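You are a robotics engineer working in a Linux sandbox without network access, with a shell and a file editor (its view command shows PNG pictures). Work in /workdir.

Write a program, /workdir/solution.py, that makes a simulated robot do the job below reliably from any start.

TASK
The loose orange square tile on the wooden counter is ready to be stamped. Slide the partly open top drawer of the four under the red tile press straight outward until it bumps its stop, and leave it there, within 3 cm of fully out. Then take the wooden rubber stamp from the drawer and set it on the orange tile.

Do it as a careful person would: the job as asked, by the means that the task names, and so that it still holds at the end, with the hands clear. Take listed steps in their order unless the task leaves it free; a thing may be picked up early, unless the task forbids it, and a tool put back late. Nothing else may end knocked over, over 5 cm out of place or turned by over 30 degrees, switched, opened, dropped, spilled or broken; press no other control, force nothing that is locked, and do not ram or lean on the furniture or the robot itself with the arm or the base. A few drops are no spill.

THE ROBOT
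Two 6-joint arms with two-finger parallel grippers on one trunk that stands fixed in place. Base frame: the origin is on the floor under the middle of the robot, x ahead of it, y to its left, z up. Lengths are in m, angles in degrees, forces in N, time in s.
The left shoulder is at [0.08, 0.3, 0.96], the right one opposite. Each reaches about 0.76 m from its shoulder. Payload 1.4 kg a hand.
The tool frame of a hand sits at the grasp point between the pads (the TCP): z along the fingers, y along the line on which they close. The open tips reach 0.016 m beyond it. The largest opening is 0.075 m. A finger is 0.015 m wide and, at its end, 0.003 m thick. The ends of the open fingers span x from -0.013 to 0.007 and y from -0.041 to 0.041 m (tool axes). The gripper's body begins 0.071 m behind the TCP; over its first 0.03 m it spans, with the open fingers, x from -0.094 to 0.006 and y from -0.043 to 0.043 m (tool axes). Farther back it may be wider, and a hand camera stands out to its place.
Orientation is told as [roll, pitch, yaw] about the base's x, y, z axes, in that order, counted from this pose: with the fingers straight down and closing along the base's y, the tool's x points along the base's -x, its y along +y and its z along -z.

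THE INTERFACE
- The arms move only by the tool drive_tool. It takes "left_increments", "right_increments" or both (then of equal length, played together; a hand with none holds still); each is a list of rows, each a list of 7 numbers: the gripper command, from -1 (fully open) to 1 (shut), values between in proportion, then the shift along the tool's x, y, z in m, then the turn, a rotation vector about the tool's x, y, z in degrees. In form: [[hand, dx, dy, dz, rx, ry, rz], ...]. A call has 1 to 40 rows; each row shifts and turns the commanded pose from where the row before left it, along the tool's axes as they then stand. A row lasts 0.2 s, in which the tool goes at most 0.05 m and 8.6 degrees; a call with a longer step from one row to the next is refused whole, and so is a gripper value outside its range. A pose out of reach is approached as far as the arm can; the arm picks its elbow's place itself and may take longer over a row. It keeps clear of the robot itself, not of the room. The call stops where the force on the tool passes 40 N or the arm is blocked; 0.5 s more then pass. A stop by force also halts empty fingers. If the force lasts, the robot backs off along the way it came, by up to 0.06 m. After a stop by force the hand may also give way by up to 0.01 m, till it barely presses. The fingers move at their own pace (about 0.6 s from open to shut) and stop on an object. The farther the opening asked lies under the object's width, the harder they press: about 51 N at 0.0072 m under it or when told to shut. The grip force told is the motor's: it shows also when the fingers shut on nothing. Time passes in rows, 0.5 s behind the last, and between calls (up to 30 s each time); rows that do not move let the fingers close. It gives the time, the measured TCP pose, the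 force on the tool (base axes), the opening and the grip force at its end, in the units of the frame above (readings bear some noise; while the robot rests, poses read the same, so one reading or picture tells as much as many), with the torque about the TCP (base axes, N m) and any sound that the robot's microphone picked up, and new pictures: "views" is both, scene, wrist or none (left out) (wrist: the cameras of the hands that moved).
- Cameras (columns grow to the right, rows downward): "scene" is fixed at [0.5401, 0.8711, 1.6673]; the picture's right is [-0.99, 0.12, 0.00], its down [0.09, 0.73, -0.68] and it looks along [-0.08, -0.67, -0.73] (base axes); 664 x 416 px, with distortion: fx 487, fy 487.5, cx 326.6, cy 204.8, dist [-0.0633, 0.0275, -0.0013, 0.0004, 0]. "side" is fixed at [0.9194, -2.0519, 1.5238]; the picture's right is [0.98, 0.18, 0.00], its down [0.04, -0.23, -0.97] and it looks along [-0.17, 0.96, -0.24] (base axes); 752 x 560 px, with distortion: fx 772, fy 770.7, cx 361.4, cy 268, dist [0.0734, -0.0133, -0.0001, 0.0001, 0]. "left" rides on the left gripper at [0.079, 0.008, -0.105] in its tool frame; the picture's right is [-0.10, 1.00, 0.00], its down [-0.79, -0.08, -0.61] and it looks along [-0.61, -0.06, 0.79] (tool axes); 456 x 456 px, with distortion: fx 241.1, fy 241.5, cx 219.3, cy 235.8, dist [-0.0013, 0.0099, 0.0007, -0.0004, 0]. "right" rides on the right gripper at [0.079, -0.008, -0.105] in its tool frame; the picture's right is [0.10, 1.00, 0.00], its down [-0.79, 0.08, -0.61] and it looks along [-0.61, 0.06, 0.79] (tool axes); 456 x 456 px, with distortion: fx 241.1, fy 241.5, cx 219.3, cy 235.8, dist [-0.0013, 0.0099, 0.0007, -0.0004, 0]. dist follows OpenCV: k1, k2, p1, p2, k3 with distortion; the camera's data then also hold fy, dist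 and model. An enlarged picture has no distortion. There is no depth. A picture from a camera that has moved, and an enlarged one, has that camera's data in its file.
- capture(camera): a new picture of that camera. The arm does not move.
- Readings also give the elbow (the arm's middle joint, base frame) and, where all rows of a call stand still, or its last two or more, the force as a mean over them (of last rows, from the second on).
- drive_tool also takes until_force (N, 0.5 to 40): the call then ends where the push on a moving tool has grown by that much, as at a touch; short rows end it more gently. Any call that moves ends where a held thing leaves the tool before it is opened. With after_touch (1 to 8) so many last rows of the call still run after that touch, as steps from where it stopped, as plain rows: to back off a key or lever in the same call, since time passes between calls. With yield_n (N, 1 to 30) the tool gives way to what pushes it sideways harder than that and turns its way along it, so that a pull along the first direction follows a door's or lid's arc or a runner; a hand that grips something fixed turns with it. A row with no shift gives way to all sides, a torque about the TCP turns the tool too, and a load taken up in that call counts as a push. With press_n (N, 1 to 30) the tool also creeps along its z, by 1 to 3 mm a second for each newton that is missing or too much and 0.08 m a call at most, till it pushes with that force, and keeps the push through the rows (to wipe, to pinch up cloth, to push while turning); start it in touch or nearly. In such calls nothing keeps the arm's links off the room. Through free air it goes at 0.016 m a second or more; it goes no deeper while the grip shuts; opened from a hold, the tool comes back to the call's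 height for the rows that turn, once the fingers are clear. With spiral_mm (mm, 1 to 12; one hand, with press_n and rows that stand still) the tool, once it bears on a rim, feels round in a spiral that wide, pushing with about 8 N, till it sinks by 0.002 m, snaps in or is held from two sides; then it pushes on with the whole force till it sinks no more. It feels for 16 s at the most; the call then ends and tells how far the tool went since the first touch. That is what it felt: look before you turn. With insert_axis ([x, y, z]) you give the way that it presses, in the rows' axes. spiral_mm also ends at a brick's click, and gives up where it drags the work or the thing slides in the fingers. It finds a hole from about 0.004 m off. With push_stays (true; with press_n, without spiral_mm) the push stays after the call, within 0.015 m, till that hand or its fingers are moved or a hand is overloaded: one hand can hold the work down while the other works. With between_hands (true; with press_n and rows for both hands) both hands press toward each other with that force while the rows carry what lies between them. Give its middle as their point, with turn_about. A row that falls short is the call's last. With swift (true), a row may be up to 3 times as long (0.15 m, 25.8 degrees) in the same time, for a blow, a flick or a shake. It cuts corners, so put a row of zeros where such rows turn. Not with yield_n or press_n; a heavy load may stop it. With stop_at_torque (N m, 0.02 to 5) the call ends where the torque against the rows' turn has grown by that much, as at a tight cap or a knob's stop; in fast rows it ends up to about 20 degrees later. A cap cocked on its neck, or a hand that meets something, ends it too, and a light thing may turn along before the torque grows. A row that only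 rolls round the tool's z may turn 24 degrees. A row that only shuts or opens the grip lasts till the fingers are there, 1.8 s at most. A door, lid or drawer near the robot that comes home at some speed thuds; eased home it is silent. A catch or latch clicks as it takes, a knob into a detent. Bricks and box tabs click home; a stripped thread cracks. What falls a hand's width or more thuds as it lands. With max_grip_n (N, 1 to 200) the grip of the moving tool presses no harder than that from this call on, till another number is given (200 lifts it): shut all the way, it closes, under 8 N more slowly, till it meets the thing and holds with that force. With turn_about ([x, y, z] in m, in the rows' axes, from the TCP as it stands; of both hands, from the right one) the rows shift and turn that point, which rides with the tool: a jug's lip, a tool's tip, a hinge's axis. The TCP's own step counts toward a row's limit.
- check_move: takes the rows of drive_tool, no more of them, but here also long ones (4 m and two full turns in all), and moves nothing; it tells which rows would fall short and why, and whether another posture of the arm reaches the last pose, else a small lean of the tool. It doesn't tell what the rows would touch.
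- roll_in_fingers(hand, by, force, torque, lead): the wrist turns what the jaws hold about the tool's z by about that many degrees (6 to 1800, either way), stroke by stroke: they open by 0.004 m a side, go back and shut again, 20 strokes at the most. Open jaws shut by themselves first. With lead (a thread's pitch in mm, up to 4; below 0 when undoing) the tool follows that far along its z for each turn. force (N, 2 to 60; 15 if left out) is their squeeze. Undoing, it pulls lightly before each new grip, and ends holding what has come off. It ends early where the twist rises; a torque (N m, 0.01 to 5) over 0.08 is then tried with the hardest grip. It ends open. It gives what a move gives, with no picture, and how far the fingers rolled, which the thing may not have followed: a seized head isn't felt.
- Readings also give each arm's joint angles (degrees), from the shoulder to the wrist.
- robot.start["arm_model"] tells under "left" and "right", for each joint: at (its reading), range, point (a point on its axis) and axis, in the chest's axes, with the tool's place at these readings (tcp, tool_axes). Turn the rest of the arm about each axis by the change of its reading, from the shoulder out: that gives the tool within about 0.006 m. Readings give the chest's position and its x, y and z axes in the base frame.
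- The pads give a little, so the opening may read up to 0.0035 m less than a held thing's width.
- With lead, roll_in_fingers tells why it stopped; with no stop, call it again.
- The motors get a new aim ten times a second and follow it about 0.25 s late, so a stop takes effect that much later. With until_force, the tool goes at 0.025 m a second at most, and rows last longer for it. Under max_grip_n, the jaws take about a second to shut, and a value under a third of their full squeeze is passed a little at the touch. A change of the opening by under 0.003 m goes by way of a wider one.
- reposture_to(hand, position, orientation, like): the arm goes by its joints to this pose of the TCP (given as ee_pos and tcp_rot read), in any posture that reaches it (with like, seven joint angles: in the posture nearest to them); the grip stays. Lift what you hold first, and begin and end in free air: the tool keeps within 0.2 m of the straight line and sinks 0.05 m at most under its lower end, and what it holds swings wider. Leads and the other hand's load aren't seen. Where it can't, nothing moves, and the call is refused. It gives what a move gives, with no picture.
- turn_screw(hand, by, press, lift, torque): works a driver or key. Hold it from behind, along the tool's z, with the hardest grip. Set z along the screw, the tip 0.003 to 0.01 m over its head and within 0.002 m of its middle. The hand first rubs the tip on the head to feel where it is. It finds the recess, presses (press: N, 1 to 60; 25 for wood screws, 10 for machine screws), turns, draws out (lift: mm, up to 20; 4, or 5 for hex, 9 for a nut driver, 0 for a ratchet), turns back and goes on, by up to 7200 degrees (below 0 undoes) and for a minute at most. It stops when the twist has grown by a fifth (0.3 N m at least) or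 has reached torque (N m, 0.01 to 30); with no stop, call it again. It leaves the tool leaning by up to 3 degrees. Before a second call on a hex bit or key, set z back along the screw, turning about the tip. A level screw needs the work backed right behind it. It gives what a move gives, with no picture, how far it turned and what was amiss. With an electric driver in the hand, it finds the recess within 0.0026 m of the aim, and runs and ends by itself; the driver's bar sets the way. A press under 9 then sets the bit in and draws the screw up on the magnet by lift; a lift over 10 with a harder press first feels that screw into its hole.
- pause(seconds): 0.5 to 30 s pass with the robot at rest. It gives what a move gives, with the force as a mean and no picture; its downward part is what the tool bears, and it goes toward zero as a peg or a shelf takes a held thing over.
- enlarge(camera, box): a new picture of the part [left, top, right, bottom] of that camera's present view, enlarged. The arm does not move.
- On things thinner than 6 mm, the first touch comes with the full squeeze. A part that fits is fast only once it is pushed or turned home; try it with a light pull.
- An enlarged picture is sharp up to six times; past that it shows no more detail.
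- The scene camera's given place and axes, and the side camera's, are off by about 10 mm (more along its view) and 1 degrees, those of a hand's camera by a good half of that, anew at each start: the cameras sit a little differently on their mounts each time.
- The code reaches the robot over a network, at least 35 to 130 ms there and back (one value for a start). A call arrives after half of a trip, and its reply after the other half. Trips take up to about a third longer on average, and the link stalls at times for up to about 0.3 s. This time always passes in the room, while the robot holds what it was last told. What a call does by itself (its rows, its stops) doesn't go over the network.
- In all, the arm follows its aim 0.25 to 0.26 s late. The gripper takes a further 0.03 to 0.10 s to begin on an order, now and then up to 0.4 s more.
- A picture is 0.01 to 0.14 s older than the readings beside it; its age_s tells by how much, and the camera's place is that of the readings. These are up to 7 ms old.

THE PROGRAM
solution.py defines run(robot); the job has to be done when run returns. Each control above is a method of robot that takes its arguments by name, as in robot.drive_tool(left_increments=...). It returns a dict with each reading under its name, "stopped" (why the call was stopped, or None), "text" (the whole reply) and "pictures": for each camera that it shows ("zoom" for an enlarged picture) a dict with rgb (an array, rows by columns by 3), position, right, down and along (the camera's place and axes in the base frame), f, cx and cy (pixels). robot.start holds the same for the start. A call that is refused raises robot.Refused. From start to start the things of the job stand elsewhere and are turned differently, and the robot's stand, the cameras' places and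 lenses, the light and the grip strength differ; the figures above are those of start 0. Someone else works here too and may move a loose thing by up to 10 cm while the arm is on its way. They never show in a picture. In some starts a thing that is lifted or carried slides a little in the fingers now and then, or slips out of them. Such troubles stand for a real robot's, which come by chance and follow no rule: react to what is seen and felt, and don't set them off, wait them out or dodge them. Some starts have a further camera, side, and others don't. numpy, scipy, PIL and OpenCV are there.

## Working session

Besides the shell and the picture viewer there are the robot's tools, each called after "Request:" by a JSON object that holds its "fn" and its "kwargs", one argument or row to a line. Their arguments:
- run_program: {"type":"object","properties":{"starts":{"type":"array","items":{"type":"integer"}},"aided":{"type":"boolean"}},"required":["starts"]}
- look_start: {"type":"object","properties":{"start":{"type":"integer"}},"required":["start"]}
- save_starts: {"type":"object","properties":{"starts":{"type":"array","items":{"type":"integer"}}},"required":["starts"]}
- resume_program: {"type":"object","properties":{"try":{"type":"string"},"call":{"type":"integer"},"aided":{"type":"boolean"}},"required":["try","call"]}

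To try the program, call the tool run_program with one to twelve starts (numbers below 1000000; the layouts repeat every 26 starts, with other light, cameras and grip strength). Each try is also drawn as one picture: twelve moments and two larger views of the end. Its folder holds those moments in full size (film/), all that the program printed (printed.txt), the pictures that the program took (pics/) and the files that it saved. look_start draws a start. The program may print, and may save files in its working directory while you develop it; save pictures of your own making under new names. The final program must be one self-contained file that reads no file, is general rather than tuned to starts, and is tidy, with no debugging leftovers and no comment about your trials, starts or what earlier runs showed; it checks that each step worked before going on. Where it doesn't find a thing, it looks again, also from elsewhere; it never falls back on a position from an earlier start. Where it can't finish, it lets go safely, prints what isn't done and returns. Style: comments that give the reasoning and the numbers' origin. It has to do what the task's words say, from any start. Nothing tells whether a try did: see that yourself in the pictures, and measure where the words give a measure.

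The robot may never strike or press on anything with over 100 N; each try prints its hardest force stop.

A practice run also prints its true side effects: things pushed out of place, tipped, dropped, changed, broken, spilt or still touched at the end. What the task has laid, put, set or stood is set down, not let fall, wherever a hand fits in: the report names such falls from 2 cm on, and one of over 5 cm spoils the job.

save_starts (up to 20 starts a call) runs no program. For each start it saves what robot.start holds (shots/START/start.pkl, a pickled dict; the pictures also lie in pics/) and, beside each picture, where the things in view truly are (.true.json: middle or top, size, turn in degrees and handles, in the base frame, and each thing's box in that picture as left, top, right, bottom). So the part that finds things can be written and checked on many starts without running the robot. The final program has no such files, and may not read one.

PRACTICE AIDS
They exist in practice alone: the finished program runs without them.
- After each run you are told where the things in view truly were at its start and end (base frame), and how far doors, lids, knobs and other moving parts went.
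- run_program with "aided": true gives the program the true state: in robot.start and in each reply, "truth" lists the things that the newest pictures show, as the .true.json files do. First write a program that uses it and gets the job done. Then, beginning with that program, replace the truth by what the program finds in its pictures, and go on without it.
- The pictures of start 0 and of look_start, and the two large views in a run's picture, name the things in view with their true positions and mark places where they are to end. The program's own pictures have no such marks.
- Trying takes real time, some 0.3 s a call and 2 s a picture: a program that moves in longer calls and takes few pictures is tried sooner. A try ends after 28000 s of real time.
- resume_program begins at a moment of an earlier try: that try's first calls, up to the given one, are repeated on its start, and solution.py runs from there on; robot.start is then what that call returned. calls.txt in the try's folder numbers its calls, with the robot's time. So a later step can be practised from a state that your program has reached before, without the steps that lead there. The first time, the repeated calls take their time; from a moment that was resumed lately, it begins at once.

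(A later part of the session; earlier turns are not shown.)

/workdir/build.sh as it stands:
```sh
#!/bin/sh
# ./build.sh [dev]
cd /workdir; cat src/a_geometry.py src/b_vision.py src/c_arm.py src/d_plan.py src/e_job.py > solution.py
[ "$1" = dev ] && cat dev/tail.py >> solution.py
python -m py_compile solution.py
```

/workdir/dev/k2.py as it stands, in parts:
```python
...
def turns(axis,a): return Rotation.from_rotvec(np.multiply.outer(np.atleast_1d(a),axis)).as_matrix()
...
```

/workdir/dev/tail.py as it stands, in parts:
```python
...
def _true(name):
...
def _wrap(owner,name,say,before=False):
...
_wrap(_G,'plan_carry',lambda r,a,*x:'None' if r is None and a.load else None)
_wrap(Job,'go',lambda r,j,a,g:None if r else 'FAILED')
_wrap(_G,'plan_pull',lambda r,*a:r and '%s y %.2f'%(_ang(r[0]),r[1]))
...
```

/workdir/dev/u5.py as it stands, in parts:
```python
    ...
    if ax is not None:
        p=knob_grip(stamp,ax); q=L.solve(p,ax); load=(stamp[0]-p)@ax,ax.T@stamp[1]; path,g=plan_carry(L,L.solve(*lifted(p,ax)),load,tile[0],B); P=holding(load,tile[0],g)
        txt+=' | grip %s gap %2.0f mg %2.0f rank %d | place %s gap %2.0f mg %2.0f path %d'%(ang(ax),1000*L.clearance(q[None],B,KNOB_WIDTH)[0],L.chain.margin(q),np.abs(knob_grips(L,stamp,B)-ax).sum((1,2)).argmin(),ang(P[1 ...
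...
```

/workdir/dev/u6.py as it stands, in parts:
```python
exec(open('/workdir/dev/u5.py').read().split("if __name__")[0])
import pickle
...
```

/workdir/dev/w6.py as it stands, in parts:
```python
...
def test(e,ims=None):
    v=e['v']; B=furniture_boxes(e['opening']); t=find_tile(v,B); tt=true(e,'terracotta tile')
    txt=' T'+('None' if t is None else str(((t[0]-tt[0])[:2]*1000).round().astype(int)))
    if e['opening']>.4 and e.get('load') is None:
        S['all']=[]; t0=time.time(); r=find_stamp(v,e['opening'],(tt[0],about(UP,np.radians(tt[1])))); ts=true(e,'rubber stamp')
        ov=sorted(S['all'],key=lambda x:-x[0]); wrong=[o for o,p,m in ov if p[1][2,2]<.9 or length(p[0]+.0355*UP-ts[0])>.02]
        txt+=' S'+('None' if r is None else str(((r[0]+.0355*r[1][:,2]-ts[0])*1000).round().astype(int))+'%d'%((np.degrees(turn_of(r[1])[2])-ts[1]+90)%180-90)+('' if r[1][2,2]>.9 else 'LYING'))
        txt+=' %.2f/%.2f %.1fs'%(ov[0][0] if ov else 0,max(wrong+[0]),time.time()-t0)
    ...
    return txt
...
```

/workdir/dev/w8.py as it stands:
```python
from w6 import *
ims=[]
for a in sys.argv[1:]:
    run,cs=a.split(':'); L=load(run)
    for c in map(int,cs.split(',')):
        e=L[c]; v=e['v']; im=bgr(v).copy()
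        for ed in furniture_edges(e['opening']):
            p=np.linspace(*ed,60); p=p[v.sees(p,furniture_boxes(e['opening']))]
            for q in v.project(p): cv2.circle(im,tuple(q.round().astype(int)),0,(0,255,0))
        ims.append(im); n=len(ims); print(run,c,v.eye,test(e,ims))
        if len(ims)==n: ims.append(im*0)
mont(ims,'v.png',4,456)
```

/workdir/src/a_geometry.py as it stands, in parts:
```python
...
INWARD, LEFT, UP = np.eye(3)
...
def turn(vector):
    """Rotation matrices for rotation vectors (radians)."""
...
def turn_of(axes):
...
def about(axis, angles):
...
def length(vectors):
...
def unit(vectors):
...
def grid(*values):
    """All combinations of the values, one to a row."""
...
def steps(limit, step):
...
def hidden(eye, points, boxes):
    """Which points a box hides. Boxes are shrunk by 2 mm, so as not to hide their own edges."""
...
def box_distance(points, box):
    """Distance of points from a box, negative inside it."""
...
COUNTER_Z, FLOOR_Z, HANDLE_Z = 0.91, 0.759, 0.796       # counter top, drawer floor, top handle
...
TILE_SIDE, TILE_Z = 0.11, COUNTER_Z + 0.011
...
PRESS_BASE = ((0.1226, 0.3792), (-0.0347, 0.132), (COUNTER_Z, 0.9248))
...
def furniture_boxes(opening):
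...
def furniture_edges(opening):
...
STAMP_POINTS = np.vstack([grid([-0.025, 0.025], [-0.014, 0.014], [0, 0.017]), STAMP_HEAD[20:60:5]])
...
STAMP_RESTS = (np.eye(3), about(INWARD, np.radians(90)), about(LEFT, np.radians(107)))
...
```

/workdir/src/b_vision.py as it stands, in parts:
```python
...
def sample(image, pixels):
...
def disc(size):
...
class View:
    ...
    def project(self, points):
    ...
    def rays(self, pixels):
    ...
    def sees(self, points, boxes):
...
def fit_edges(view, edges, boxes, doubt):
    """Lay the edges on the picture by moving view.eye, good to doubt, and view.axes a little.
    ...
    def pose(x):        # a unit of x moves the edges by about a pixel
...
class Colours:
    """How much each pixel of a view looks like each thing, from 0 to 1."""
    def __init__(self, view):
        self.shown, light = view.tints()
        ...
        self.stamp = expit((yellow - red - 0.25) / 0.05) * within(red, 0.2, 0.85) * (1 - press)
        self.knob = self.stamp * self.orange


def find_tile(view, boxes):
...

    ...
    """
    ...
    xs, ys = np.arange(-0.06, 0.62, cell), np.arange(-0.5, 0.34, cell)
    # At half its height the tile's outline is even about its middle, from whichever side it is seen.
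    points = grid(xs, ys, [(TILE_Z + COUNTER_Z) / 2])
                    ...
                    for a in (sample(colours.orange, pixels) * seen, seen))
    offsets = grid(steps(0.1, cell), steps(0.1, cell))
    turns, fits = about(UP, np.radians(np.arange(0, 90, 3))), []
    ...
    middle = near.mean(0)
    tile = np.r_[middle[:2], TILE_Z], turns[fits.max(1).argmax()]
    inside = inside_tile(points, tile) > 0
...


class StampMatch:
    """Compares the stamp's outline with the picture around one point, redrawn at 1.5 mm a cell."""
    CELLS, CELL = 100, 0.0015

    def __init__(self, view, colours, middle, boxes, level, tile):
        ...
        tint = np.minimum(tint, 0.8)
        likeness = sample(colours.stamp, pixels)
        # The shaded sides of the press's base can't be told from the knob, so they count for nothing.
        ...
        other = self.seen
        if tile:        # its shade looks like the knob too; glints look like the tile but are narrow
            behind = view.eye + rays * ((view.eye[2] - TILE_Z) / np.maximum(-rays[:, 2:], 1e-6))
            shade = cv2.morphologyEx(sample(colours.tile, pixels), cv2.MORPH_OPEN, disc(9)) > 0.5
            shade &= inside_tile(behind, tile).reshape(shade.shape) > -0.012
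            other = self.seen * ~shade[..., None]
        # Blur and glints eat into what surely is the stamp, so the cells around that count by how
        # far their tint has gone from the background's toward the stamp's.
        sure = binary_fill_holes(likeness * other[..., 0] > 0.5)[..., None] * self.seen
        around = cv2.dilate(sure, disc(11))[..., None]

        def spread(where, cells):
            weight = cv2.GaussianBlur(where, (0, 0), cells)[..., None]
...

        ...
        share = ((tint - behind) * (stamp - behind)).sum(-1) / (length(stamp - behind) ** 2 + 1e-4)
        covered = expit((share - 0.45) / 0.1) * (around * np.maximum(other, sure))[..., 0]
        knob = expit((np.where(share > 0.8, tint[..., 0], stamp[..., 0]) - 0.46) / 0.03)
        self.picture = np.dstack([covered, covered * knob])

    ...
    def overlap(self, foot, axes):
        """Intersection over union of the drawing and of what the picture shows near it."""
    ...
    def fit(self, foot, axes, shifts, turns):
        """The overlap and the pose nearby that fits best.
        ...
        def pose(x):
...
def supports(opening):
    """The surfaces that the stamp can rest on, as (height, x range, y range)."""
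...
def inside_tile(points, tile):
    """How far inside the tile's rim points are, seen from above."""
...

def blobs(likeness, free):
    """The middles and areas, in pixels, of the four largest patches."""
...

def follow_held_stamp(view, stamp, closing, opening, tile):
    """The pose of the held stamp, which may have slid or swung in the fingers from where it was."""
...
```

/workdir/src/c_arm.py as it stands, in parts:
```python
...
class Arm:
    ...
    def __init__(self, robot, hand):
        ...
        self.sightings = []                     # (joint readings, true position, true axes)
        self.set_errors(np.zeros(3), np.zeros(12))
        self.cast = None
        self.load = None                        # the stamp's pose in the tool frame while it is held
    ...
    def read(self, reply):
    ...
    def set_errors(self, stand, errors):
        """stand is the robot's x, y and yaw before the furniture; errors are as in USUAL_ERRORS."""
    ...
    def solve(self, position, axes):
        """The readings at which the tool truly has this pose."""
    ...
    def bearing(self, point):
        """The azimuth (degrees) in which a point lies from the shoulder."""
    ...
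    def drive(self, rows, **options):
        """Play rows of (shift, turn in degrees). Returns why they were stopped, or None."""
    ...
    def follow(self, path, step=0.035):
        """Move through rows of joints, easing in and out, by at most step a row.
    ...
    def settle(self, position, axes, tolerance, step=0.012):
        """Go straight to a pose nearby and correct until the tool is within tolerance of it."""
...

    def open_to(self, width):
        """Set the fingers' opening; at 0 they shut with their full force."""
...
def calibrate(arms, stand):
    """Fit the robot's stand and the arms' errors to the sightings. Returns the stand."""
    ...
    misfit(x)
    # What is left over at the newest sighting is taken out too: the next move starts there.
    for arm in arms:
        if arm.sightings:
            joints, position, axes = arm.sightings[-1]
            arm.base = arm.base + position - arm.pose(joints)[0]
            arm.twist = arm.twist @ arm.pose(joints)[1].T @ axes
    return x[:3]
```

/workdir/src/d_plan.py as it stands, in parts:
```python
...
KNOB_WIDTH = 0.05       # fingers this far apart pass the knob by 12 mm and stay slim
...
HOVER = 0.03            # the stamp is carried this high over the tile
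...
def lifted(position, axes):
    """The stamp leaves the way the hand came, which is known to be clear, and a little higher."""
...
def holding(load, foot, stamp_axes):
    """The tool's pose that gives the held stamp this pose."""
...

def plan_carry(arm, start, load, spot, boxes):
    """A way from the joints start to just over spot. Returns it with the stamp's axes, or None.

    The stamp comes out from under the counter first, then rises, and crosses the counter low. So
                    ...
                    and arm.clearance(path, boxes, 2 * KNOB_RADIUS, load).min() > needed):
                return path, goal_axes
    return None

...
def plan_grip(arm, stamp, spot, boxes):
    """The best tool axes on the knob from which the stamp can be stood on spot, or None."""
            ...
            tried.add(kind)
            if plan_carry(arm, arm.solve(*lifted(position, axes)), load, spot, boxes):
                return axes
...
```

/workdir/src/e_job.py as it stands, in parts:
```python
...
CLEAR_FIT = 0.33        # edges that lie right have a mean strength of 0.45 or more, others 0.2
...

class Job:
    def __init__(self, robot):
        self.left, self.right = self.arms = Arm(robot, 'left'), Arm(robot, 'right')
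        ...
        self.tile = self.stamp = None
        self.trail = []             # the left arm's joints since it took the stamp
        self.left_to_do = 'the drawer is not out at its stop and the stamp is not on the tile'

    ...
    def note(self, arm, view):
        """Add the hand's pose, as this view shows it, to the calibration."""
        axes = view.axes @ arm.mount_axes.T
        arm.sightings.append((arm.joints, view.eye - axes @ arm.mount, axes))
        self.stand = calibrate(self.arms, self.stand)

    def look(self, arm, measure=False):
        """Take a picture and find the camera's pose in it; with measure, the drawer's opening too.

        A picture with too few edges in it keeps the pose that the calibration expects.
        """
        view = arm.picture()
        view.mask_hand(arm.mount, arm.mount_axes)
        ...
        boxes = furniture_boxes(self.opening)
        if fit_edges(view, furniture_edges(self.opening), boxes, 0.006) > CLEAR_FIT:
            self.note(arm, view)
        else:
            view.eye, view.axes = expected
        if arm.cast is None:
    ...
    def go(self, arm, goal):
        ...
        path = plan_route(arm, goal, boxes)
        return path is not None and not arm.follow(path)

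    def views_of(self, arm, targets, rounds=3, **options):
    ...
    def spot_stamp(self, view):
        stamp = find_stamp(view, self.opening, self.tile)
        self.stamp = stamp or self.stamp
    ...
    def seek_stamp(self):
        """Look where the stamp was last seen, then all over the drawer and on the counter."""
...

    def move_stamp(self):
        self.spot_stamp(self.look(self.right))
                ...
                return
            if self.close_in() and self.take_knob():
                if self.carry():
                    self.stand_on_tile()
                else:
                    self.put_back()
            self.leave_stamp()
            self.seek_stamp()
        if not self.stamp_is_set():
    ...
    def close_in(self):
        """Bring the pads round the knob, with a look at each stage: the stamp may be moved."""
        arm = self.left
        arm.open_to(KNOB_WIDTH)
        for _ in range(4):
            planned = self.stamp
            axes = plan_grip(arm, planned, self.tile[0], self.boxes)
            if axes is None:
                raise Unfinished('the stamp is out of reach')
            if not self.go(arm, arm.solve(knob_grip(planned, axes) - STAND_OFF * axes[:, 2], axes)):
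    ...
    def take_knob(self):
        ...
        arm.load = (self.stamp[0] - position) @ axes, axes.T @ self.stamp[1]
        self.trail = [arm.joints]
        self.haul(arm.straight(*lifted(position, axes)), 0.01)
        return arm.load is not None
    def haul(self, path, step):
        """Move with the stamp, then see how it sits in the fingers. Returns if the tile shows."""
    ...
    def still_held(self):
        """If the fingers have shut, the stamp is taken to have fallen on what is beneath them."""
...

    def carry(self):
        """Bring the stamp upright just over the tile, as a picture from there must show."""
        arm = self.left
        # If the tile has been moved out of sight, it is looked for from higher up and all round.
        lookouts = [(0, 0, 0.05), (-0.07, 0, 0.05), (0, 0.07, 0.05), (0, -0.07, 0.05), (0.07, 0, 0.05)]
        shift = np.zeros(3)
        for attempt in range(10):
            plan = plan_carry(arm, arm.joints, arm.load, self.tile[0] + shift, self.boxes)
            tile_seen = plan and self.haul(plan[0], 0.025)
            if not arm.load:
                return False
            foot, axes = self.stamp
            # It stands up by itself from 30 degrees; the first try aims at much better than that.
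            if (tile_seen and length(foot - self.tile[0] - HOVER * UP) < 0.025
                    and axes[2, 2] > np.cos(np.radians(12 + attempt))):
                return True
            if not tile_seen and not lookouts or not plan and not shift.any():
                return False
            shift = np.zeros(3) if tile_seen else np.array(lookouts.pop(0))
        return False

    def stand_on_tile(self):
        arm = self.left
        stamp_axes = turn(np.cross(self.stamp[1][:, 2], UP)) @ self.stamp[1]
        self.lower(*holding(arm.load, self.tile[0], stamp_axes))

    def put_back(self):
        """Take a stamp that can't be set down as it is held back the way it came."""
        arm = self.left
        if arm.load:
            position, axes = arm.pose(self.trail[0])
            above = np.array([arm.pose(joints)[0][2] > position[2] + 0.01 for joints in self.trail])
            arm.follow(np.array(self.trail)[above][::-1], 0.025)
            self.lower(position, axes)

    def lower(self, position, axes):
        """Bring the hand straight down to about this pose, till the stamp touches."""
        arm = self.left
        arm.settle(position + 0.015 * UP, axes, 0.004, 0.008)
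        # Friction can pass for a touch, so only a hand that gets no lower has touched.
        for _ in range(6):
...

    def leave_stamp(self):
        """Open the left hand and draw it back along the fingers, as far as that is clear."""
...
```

```bash
cd /workdir && python - <<'EOF'
p='src/b_vision.py'; s=open(p).read()
a=s.index("    # At half its height the tile"); b=s.index("    offsets = grid(steps(0.1, cell)")
s=s[:a]+'''    colours, orange, seen = Colours(view), 1, 1
    # A place is in the tile only if it looks orange both on the counter and at the tile's height.
    for level in (COUNTER_Z, TILE_Z):
        points = grid(xs, ys, [level])
        pixels = view.project(points)
        orange = np.minimum(orange, sample(colours.orange, pixels))
        seen = np.minimum(seen, view.sees(points, boxes) * (1 - sample(colours.block, pixels)))
    seen *= unit(view.eye - points)[:, 2] > 0.22        # a glancing view smears the outline
    orange, seen = (a.reshape(len(xs), -1).astype(np.float32) for a in (orange * seen, seen))
'''+s[b:]
s=s.replace("tile = np.r_[middle[:2], TILE_Z], turns","tile = middle, turns")
a=s.index("        if tile:        # its shade"); b=s.index("        # Blur and glints")
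s=s[:a]+'''        if tile:
            # Shade on the tile has the knob's colours, but is wider than the knob or less dark.
            red = sample(view.rgb[..., 0], pixels)
            shade = sample(colours.tile, pixels) * (red > 0.75 * cv2.morphologyEx(
                red, cv2.MORPH_CLOSE, disc(23)))
            shade = cv2.morphologyEx(shade, cv2.MORPH_OPEN, disc(7)) > 0.5
            behind = view.eye + rays * ((view.eye[2] - TILE_Z) / np.maximum(-rays[:, 2:], 1e-6))
            shade &= inside_tile(behind, tile).reshape(shade.shape) > -0.012
            other = self.seen * ~shade[..., None]
'''+s[b:]
s=s.replace("        self.knob = self.stamp * self.orange\n","")
a=s.index("def blobs("); b=s.index("def follow_held_stamp")
s=s[:a]+'''def stamp_guesses(view, colours, opening, tile):
    """For each patch of the block's colour and each way to rest there: the stamp at all turns."""
    mask = cv2.morphologyEx((colours.block * view.free > 0.5).astype(np.uint8), cv2.MORPH_OPEN, disc(3))
    _, _, stats, pixels = cv2.connectedComponentsWithStats(mask)
    areas, spins = stats[:, cv2.CC_STAT_AREA], about(UP, np.radians(np.arange(0, 360, 15)))
    patches = 1 + np.argsort(-areas[1:])[:5]
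    for patch, (level, xs, ys), rest in product(patches, supports(opening), STAMP_RESTS):
        ray = view.axes @ view.rays(pixels[patch])
        height = 0.01 * rest[2, 2] - (STAMP_POINTS @ rest[2]).min()      # of the block's middle
        distance = (level + height - view.eye[2]) / min(ray[2], -1e-6)
        if tile and level == COUNTER_Z:
            nearer = distance + (TILE_Z - level) / min(ray[2], -1e-6)
            distance = nearer if inside_tile(view.eye + nearer * ray, tile) > -0.005 else distance
        middle = view.eye + distance * ray
        # The block shows 5 to 18 square centimetres, less if it is partly hidden.
        if (distance > 0.05 and 1.5e-4 < areas[patch] * (distance / view.focal[0]) ** 2 < 25e-4
                and box_distance(middle, (xs, ys, (0, 2))) < 0.02):
            yield [(middle - 0.01 * axes[:, 2], axes) for axes in spins @ rest]


def find_stamp(view, opening, tile, last):
    """The pose of the stamp's foot where it stands or lies on the furniture, or None.

    Its last pose is tried too, since from close by the knob may hide the block.
    """
    colours = Colours(view)
    found = [(0.68, None)]      # the stamp overlaps by 0.75 or more, other wooden things by 0.6
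    for poses in [[last]] * bool(last) + list(stamp_guesses(view, colours, opening, tile)):
        middle = np.mean([foot + 0.035 * axes[:, 2] for foot, axes in poses], 0)
        level = (poses[0][0][2] + STAMP_POINTS @ poses[0][1][2]).min()
        match = StampMatch(view, colours, middle, furniture_boxes(opening), level, tile)
        overlaps = [match.overlap(*pose) for pose in poses]
        if max(overlaps) > 0.35:
            found.append(match.fit(*poses[np.argmax(overlaps)], 0.02 * np.eye(2, 3), UP[None]))
    return max(found, key=lambda one: one[0])[1]


'''+s[b:]
s=s.replace("CELLS, CELL = 100, 0.0015","CELLS, CELL = 110, 0.0015")
open(p,'w').write(s)

p='src/c_arm.py'; s=open(p).read()
s=s.replace('''    # What is left over at the newest sighting is taken out too: the next move starts there.
    for arm in arms:
        if arm.sightings:
            joints, position, axes = arm.sightings[-1]
            arm.base = arm.base + position - arm.pose(joints)[0]
            arm.twist = arm.twist @ arm.pose(joints)[1].T @ axes
''','''    # What is left over at the newest sighting is taken out too: the next move starts there.
    for arm in arms:
        if arm.sightings:
            joints, position, axes = arm.sightings[-1]
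            shift, twist = position - arm.pose(joints)[0], arm.pose(joints)[1].T @ axes
            arm.base, arm.twist = arm.base + shift, arm.twist @ twist
            arm.misled = length(shift) > 0.015 or length(turn_of(twist)) > np.radians(2)
''')
s=s.replace('''        self.set_errors(np.zeros(3), np.zeros(12))
''','''        self.misled = False                     # the newest sighting is at odds with the others
        self.set_errors(np.zeros(3), np.zeros(12))
''')
s=s.replace('''    def open_to(self, width):''','''    def touch_down(self):
        """Creep straight down till the hand bears on something with 3 N more than its friction."""
        before = self.joints
        # 2 s at 16 mm a second or more cover the hover height.
        self.drive(np.zeros((10, 6)), press_n=3, insert_axis=list(map(float, -self.pose()[1][2])))
        self.leaning = np.clip(self.leaning + (self.joints - before) / 0.0013, -1, 1)

    def open_to(self, width):''')
open(p,'w').write(s)

p='src/d_plan.py'; s=open(p).read()
s=s.replace('''def plan_carry(arm, start, load, spot, boxes):
    """A way from the joints start to just over spot. Returns it with the stamp's axes, or None.
''','''def plan_carry(arm, start, load, spot, boxes):
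    """A way from the joints start to just over spot, or None.
''').replace("                return path, goal_axes\n","                return path\n")
s=s.replace("if plan_carry(arm, arm.solve(*lifted(position, axes)), load, spot, boxes):","if plan_carry(arm, arm.solve(*lifted(position, axes)), load, spot, boxes) is not None:")
open(p,'w').write(s)

p='src/e_job.py'; s=open(p).read()
s=s.replace('''        """Add the hand's pose, as this view shows it, to the calibration."""
''','''        """Add the hand's pose, as this view shows it, to the calibration, if it fits the rest."""
''').replace('''        self.stand = calibrate(self.arms, self.stand)

''','''        self.stand = calibrate(self.arms, self.stand)
        if not arm.misled or len(arm.sightings) < 3:
            return True
        arm.sightings.pop()
        self.stand = calibrate(self.arms, self.stand)
        return False

''')
s=s.replace('''        if fit_edges(view, furniture_edges(self.opening), boxes, 0.006) > CLEAR_FIT:
            self.note(arm, view)
        else:
''','''        if not (fit_edges(view, furniture_edges(self.opening), boxes, 0.006) > CLEAR_FIT
                and self.note(arm, view)):
''')
s=s.replace("find_stamp(view, self.opening, self.tile)","find_stamp(view, self.opening, self.tile, self.stamp)")
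s=s.replace('''            axes = plan_grip(arm, planned, self.tile[0], self.boxes)
            if axes is None:
''','''            # The last of the spots is kept in reserve for a stamp that shifts in the fingers.
            axes = first(plan_grip(arm, planned, spot, self.boxes) for spot in self.spots()[:-1])
            if axes is None:
''')
s=s.replace('''    def move_stamp(self):''','''    def spots(self):
        """Where the stamp may stand: in the tile's middle or, at full stretch, nearer the robot.

        It stays wholly on the tile up to 26 mm from the middle.
        """
        away = about(UP, np.radians(self.left.bearing(self.tile[0]))) @ INWARD
        return [self.tile[0] - shift * away for shift in (0, 0.012, 0.022)]

    def move_stamp(self):''')
a=s.index("            if self.close_in() and self.take_knob():"); b=s.index("            self.leave_stamp()\n            self.seek_stamp()")
s=s[:a]+'''            if self.close_in() and self.take_knob():
                spot = self.carry()
                if spot is not None:
                    axes = self.stamp[1]
                    self.lower((spot, turn(np.cross(axes[:, 2], UP)) @ axes))
                self.put_back()
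'''+s[b:]
s=s.replace("        self.trail = [arm.joints]\n","        self.taken_from, self.trail = self.stamp, []\n")
s=s.replace("        self.trail = []             # the left arm's joints since it took the stamp\n","        self.taken_from = None      # the pose from which the held stamp was taken\n        self.trail = []             # the left arm's joints since then\n")
a=s.index("    def carry(self):"); b=s.index("    def leave_stamp(self):")
s=s[:a]+'''    def carry(self):
        """Bring the stamp upright just over a spot on the tile. Returns the spot, or None."""
        arm = self.left
        # A tile that doesn't show may have been moved; it is looked for from higher up, all round.
        lookouts = [np.array([x, y, 0.05]) for x, y in
                    ((-0.07, 0), (0, 0.07), (0, -0.07), (0.07, 0), (-0.1, 0.1), (-0.1, -0.1))]
        sighted = False
        for attempt in range(5):
            for spot in self.spots():
                path = plan_carry(arm, arm.joints, arm.load, spot, self.boxes)
                if path is not None:
                    break
            else:
                return None
            aimed_at = self.tile[0]
            sighted = self.haul(path, 0.025) or sighted
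            # Let go at a tilt of up to 30 degrees, it would still settle on its foot.
            upright = self.stamp[1][2, 2] > np.cos(np.radians(10 + 3 * attempt))
            if arm.load and sighted and upright and length(self.tile[0] - aimed_at) < 0.02:
                return spot + self.tile[0] - aimed_at
            while arm.load and not sighted and lookouts:
                path = plan_carry(arm, arm.joints, arm.load, spot + lookouts.pop(0), self.boxes)
                sighted = path is not None and self.haul(path, 0.025)
            if not arm.load or not sighted:
                return None
        return None

    def put_back(self):
        """Take a stamp that is still in the hand back the way it came, and set it down there."""
        arm = self.left
        if arm.load:
            arm.follow(np.array(self.trail[::-1])[:-2], 0.025)
        if self.still_held():
            self.lower(self.taken_from)

    def lower(self, stamp):
        """Bring the held stamp down to this pose, feeling for the surface, and let go of it."""
        arm = self.left
        position, axes = holding(arm.load, *stamp)
        arm.settle(position + 0.012 * UP, axes, 0.004, 0.008)
        if self.still_held():
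            arm.touch_down()
        if self.still_held():
            self.stamp, arm.load = stamp, None
            arm.open_to(KNOB_WIDTH)

'''+s[b:]
s=s.replace('''        arm = self.left
        arm.open_to(0)
        if arm.load and arm.width < 0.008:
''','''        arm = self.left
        if not arm.load:
            return False
        arm.open_to(0)
        if arm.width < 0.008:
''')
s=s.replace('''        arm = self.left
        arm.load = None
        arm.open_to(KNOB_WIDTH)
        position''','''        arm = self.left
        arm.open_to(KNOB_WIDTH)
        position''')
s=s.replace('''            self.stamp, arm.load = stamp, None
            arm.open_to(KNOB_WIDTH)
''','''            self.stamp, arm.load = stamp, None
''').replace("feeling for the surface, and let go of it.","till it rests on what is beneath it.")
s=s.replace('''class Job:
''','''def first(plans):
    return next((plan for plan in plans if plan is not None), None)


class Job:
''')
open(p,'w').write(s)
p='dev/tail.py'; s=open(p).read()
s=s.replace("_wrap(Job,'go',","_wrap(Arm,'touch_down',lambda r,a:'-> %s F %s %s | %s'%(a.pose()[0],a.robot.last['left_force'],_true('rubber stamp'),a.robot.last['text'][:100].replace('\\n',' ')))\n_wrap(Job,'note',lambda r,*a:None if r else 'REJECTED')\n_wrap(Job,'go',")
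open(p,'w').write(s)
p='dev/w6.py'; s=open(p).read()
s=s.replace("(tt[0],about(UP,np.radians(tt[1])))); ts","(tt[0],about(UP,np.radians(tt[1]))),None); ts")
open(p,'w').write(s)
p='dev/u5.py'; s=open(p).read()
s=s.replace("path,g=plan_carry(L,L.solve(*lifted(p,ax)),load,tile[0],B); P=holding(load,tile[0],g)","path=plan_carry(L,L.solve(*lifted(p,ax)),load,tile[0],B); P=L.pose(path[-1]); P=(P[0]-HOVER*UP,P[1])")
open(p,'w').write(s)
EOF
./build.sh dev; cd dev; python w6.py | cut -c1-190 | head -18; python w8.py 011_start2:49,59,102,76 011_start8:52,62 011_start25:49 011_start15:117
```

```text
0 |L1 T[ 1 -3] |L2 T[ 4 -4] S[ 1 -4  0]0 0.86/0.58 0.2s |L3 T[11 -4] S[ 1 -5  0]-1 0.88/0.53 0.2s |R6 T[0 1] S[4 1 0]2 0.82/0.42 0.3s
1 |L1 T[ 1 -1] |L2 T[ 3 -2] S[ 1 -3  0]1 0.87/0.63 0.2s |L3 T[ 7 -3] S[ 2 -3  0]0 0.90/0.62 0.2s |R6 T[2 1] S[3 1 0]-5 0.84/0.52 0.4s
3 |L1 T[ 2 -3] |L2 T[ 2 -3] S[ 2 -3  0]0 0.89/0.63 0.2s |L3 T[5 0] S[ 4 -3  0]0 0.91/0.67 0.2s |R6 TNone S[4 0 0]-7 0.73/0.47 0.3s
4 |L1 T[ 2 -4] |L2 T[ 2 -4] S[ 3 -5  0]3 0.87/0.58 0.2s |L3 T[ 8 -3] S[ 1 -6  0]0 0.91/0.58 0.2s |R6 T[2 0] S[6 0 0]0 0.84/0.55 0.4s
8 |L1 T[ 3 -4] |L2 T[ 5 -4] S[ 1 -3  0]-2 0.89/0.50 0.2s |L3 TNone S[ 0 -5  0]0 0.89/0.53 0.2s |R6 TNone S[2 1 0]0 0.81/0.56 0.2s
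10 |L1 T[ 1 -2] |L2 T[ 2 -4] S[ 2 -3  0]0 0.92/0.67 0.2s |L3 T[ 6 -3] S[ 1 -3  0]0 0.92/0.69 0.5s |R6 T[ 0 -1] S[2 0 0]0 0.87/0.68 0.4s
11 |L1 T[ 4 -4] |L2 T[ 7 -2] S[ 1 -3  0]7 0.86/0.64 0.2s |L3 TNone S[ 2 -3  0]0 0.91/0.76 0.2s |R6 TNone S[4 1 0]-9 0.76/0.47 0.2s
12 |L1 T[ 1 -2] |L2 T[ 3 -4] S[ 2 -3  0]0 0.88/0.80 0.2s |L3 T[ 2 -4] S[ 1 -2  0]0 0.92/0.62 0.2s |R6 T[ 2 -2] S[3 0 0]-1 0.84/0.43 0.2s
13 |L1 T[ 1 -3] |L2 T[ 2 -4] S[ 2 -4  0]-1 0.91/0.57 0.2s |L3 T[ 5 -4] S[ 2 -4  0]0 0.90/0.56 0.2s |R6 T[ 3 -1] S[ 4 -1  0]0 0.87/0.55 0.2s
14 |L1 T[ 3 -4] |L2 T[ 4 -5] S[ 1 -4  0]1 0.87/0.67 0.2s |L3 T[11 -3] S[ 1 -4  0]0 0.91/0.66 0.2s |R6 TNone S[4 2 0]-1 0.79/0.53 0.3s
15 |L1 T[ 0 -3] |L2 T[ 2 -3] S[ 2 -3  0]0 0.91/0.76 0.2s |L3 TNone S[ 1 -3  0]0 0.91/0.56 0.2s |R6 TNone S[ 4 -1  0]-6 0.81/0.45 0.3s
17 |L1 T[ 2 -3] |L2 T[ 3 -4] S[ 2 -4  0]-3 0.81/0.60 0.2s |L3 T[ 2 -4] S[ 3 -3  0]-1 0.86/0.46 0.2s |R6 TNone SNone 0.64/0.57 0.2s
18 |L1 T[ 3 -2] |L2 T[ 2 -3] S[ 2 -3  0]1 0.86/0.66 0.2s |L3 T[ 3 -5] S[ 0 -4  0]0 0.92/0.63 0.4s |R6 T[-3 -1] S[4 1 0]-9 0.77/0.47 0.2s
19 |L1 T[ 2 -1] |L2 T[ 4 -2] S[ 2 -3  0]0 0.91/0.79 0.2s |L3 T[ 9 -3] S[ 1 -3  0]0 0.90/0.59 0.2s |R6 T[5 1] S[3 0 0]-2 0.88/0.65 0.4s
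20 |L1 TNone |L2 T[ 4 -1] S[ 2 -3  0]-1 0.88/0.78 0.3s |L3 T[ 8 -1] S[ 0 -4  0]0 0.90/0.58 0.3s |R6 T[-10   3] S[1 0 0]-5 0.83/0.46 0.2s
22 |L1 TNone |L2 T[ 3 -3] S[ 2 -4  0]0 0.87/0.72 0.2s |L3 T[ 2 -3] S[ 2 -4  0]0 0.88/0.59 0.2s |R6 TNone S[5 0 0]-3 0.83/0.65 0.3s
23 |L1 T[ 1 -2] |L2 T[ 2 -3] S[ 2 -3  0]-1 0.87/0.66 0.2s |L3 T[ 4 -3] S[ 0 -3  0]0 0.90/0.46 0.2s |R6 T[1 0] S[3 1 0]2 0.86/0.66 0.4s
25 |L1 T[ 1 -1] |L2 T[ 1 -3] S[ 1 -3  0]0 0.87/0.63 0.2s |L3 T[-2 -2] S[ 1 -3  0]0 0.90/0.58 0.4s |R6 TNone S[4 0 0]1 0.80/0.43 0.2s
011_start2 49 [-0.081  0.332  1.141]  T[ 1 -2] SNone 0.67/0.48 0.2s
011_start2 59 [-0.057  0.367  1.11 ]  T[ 0 -2] SNone 0.68/0.47 0.2s
011_start2 102 [-0.085  0.324  1.151]  T[ 0 -2] SNone 0.66/0.50 0.2s
011_start2 76 [-0.075  0.143  0.969]  T[-3  2]
011_start8 52 [-0.025  0.37   1.094]  T[ 3 -3] SNone 0.53/0.53 0.2s
011_start8 62 [-0.072  0.356  1.113]  T[ 2 -4] SNone 0.56/0.49 0.2s
011_start25 49 [-0.106  0.4    1.093]  T[ 1 -2] SNone 0.59/0.55 0.2s
011_start15 117 [-0.047  0.381  1.092]  T[-1 -3] SNone 0.55/0.53 0.2s
```

View /workdir/dev/v.png

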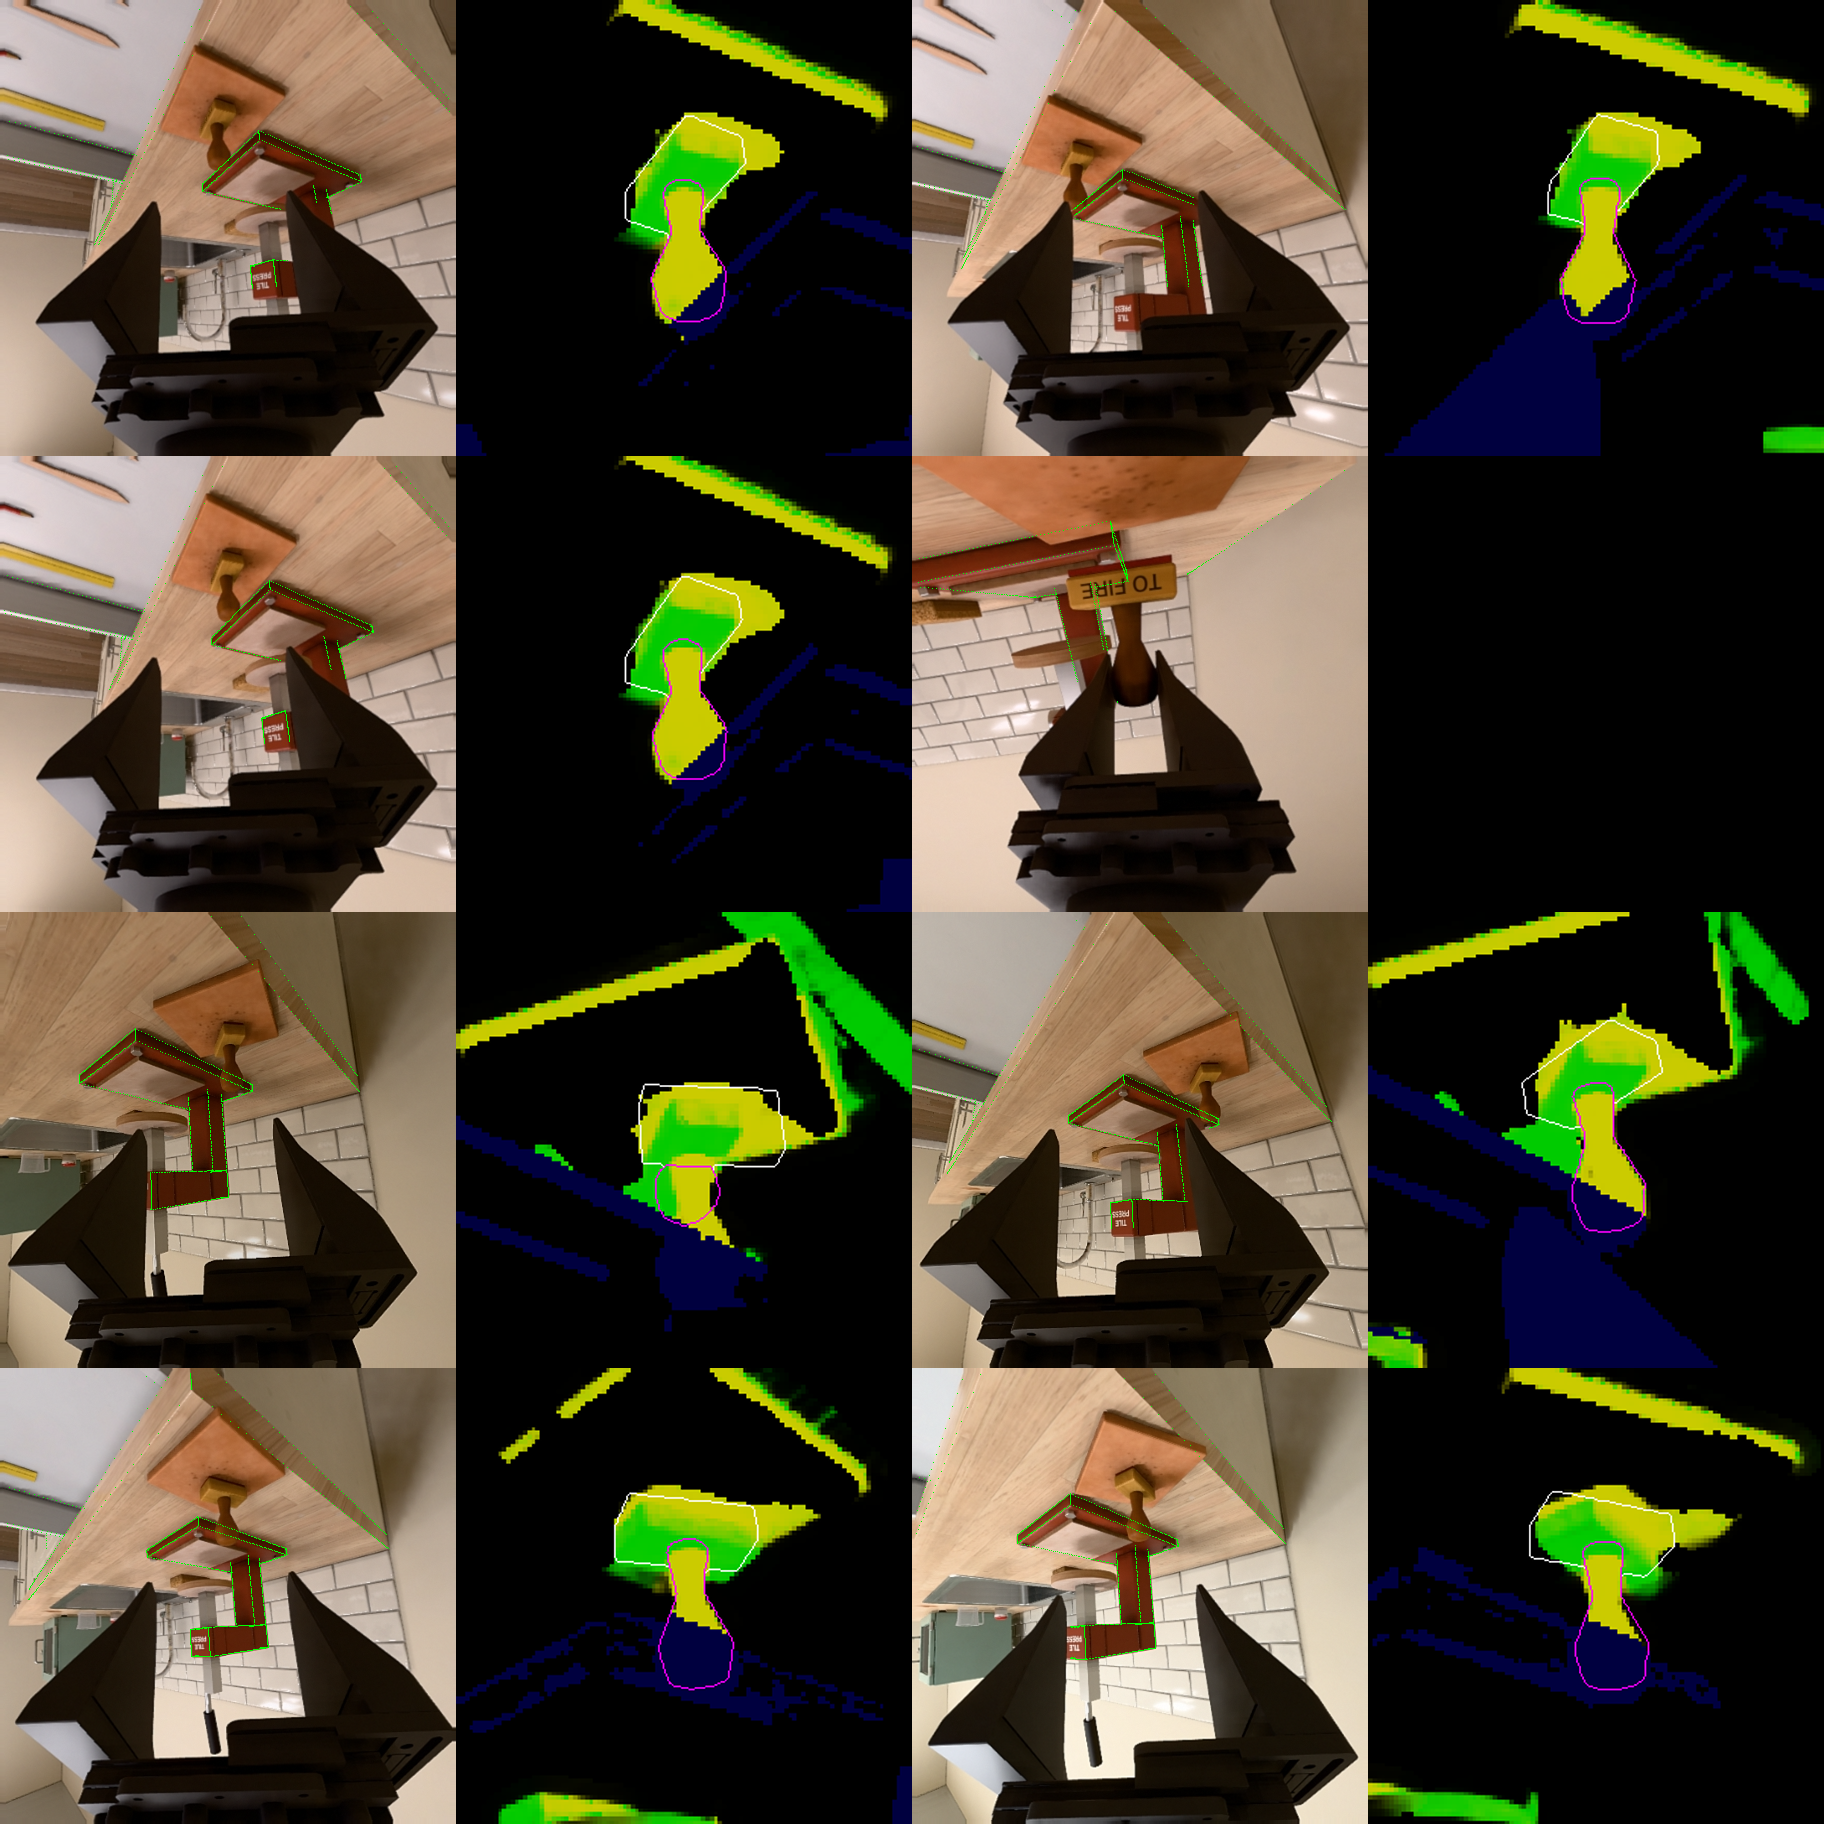

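```bash
cd /workdir && python - <<'EOF'
p='src/b_vision.py'; s=open(p).read()
a=s.index("        likeness = sample(colours.stamp, pixels)"); b=s.index("        def spread")
s=s[:a]+'''        likeness, block, orange, clay = (sample(layer, pixels)[..., None] for layer in (
            colours.stamp, colours.block, colours.orange, colours.tile))
        # The shaded sides of the press's base and the shade on the tile can't be told from the knob,
        # so cells that look like them, with them behind, count for nothing.
        on_base = hidden(view.eye, view.eye + 2 * rays, np.add([PRESS_BASE], [-0.008, 0.008]))
        self.seen[on_base.reshape(block.shape) & (np.maximum(likeness, orange) > 0.2) & (block < 0.5)] = 0
        behind = view.eye + rays * ((view.eye[2] - TILE_Z) / np.maximum(-rays[:, 2:], 1e-6))
        clay = (clay > 0.3) & (inside_tile(behind, tile).reshape(clay.shape) > -0.015 if tile else False)
        self.seen[clay & (likeness > 0.2)] = 0
        # Blur and glints eat into what surely is the stamp, so the cells around that count by how
        # far their tint has gone from the background's toward the stamp's.
        sure = binary_fill_holes((likeness * self.seen)[..., 0] > 0.5)[..., None] * self.seen
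        around = cv2.dilate(sure, disc(11))[..., None]

'''+s[b:]
s=s.replace("(around * np.maximum(other, sure))[..., 0]","(around * np.maximum(self.seen * ~clay, sure))[..., 0]")
s=s.replace("covered * knob])","covered * knob * (1 - block[..., 0])])")
open(p,'w').write(s)
EOF
./build.sh dev; cd dev; python w7.py 010_start2 010_start4 010_start9 011_start8 011_start25| grep -i "held\|52\|62\|66"; python w8.py 011_start2:49,59,102,112 011_start8:52,62 011_start25:49 011_start15:117
```

```text
011_start2 49 [-0.081  0.332  1.141]  T[ 1 -2] S[ 0 -2  1]-2 0.88/0.50 0.2s
011_start2 59 [-0.057  0.367  1.11 ]  T[ 0 -2] S[ 0 -2  1]-2 0.90/0.45 0.2s
011_start2 102 [-0.085  0.324  1.151]  T[ 0 -2] S[ 0 -2  1]-2 0.89/0.52 0.2s
011_start2 112 [-0.059  0.373  1.102]  T[ 0 -4] S[ 0 -3  1]-1 0.83/0.52 0.2s
011_start8 52 [-0.025  0.37   1.094]  T[ 3 -3] S[ 0 -2  1]-1 0.77/0.62 0.2s
011_start8 62 [-0.072  0.356  1.113]  T[ 2 -4] S[-1 -2  1]-3 0.76/0.57 0.2s
011_start25 49 [-0.106  0.4    1.093]  T[ 1 -2] S[ 0 -1  1]0 0.85/0.67 0.2s
011_start15 117 [-0.047  0.381  1.092]  T[-1 -3] S[-1 -2  1]0 0.91/0.63 0.2sTraceback (most recent call last):
  File "/workdir/dev/w7.py", line 11, in <module>
    rs=[m.fit(knob-one@KNOB,one,[.004]*3+[.3]*3) for one in about(R[:,1],np.radians([0,-25,25]))@A]
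        ~~~~~^^^^^^^^^^^^^^^^^^^^^^^^^^^^^^^^^^^
  File "/workdir/dev/w6.py", line 12, in fit
    r=_fit(s,*a,**k); S.setdefault('all',[]).append((r[0],r[1],s)); return r
TypeError: StampMatch.fit() missing 1 required positional argument: 'turns'
```

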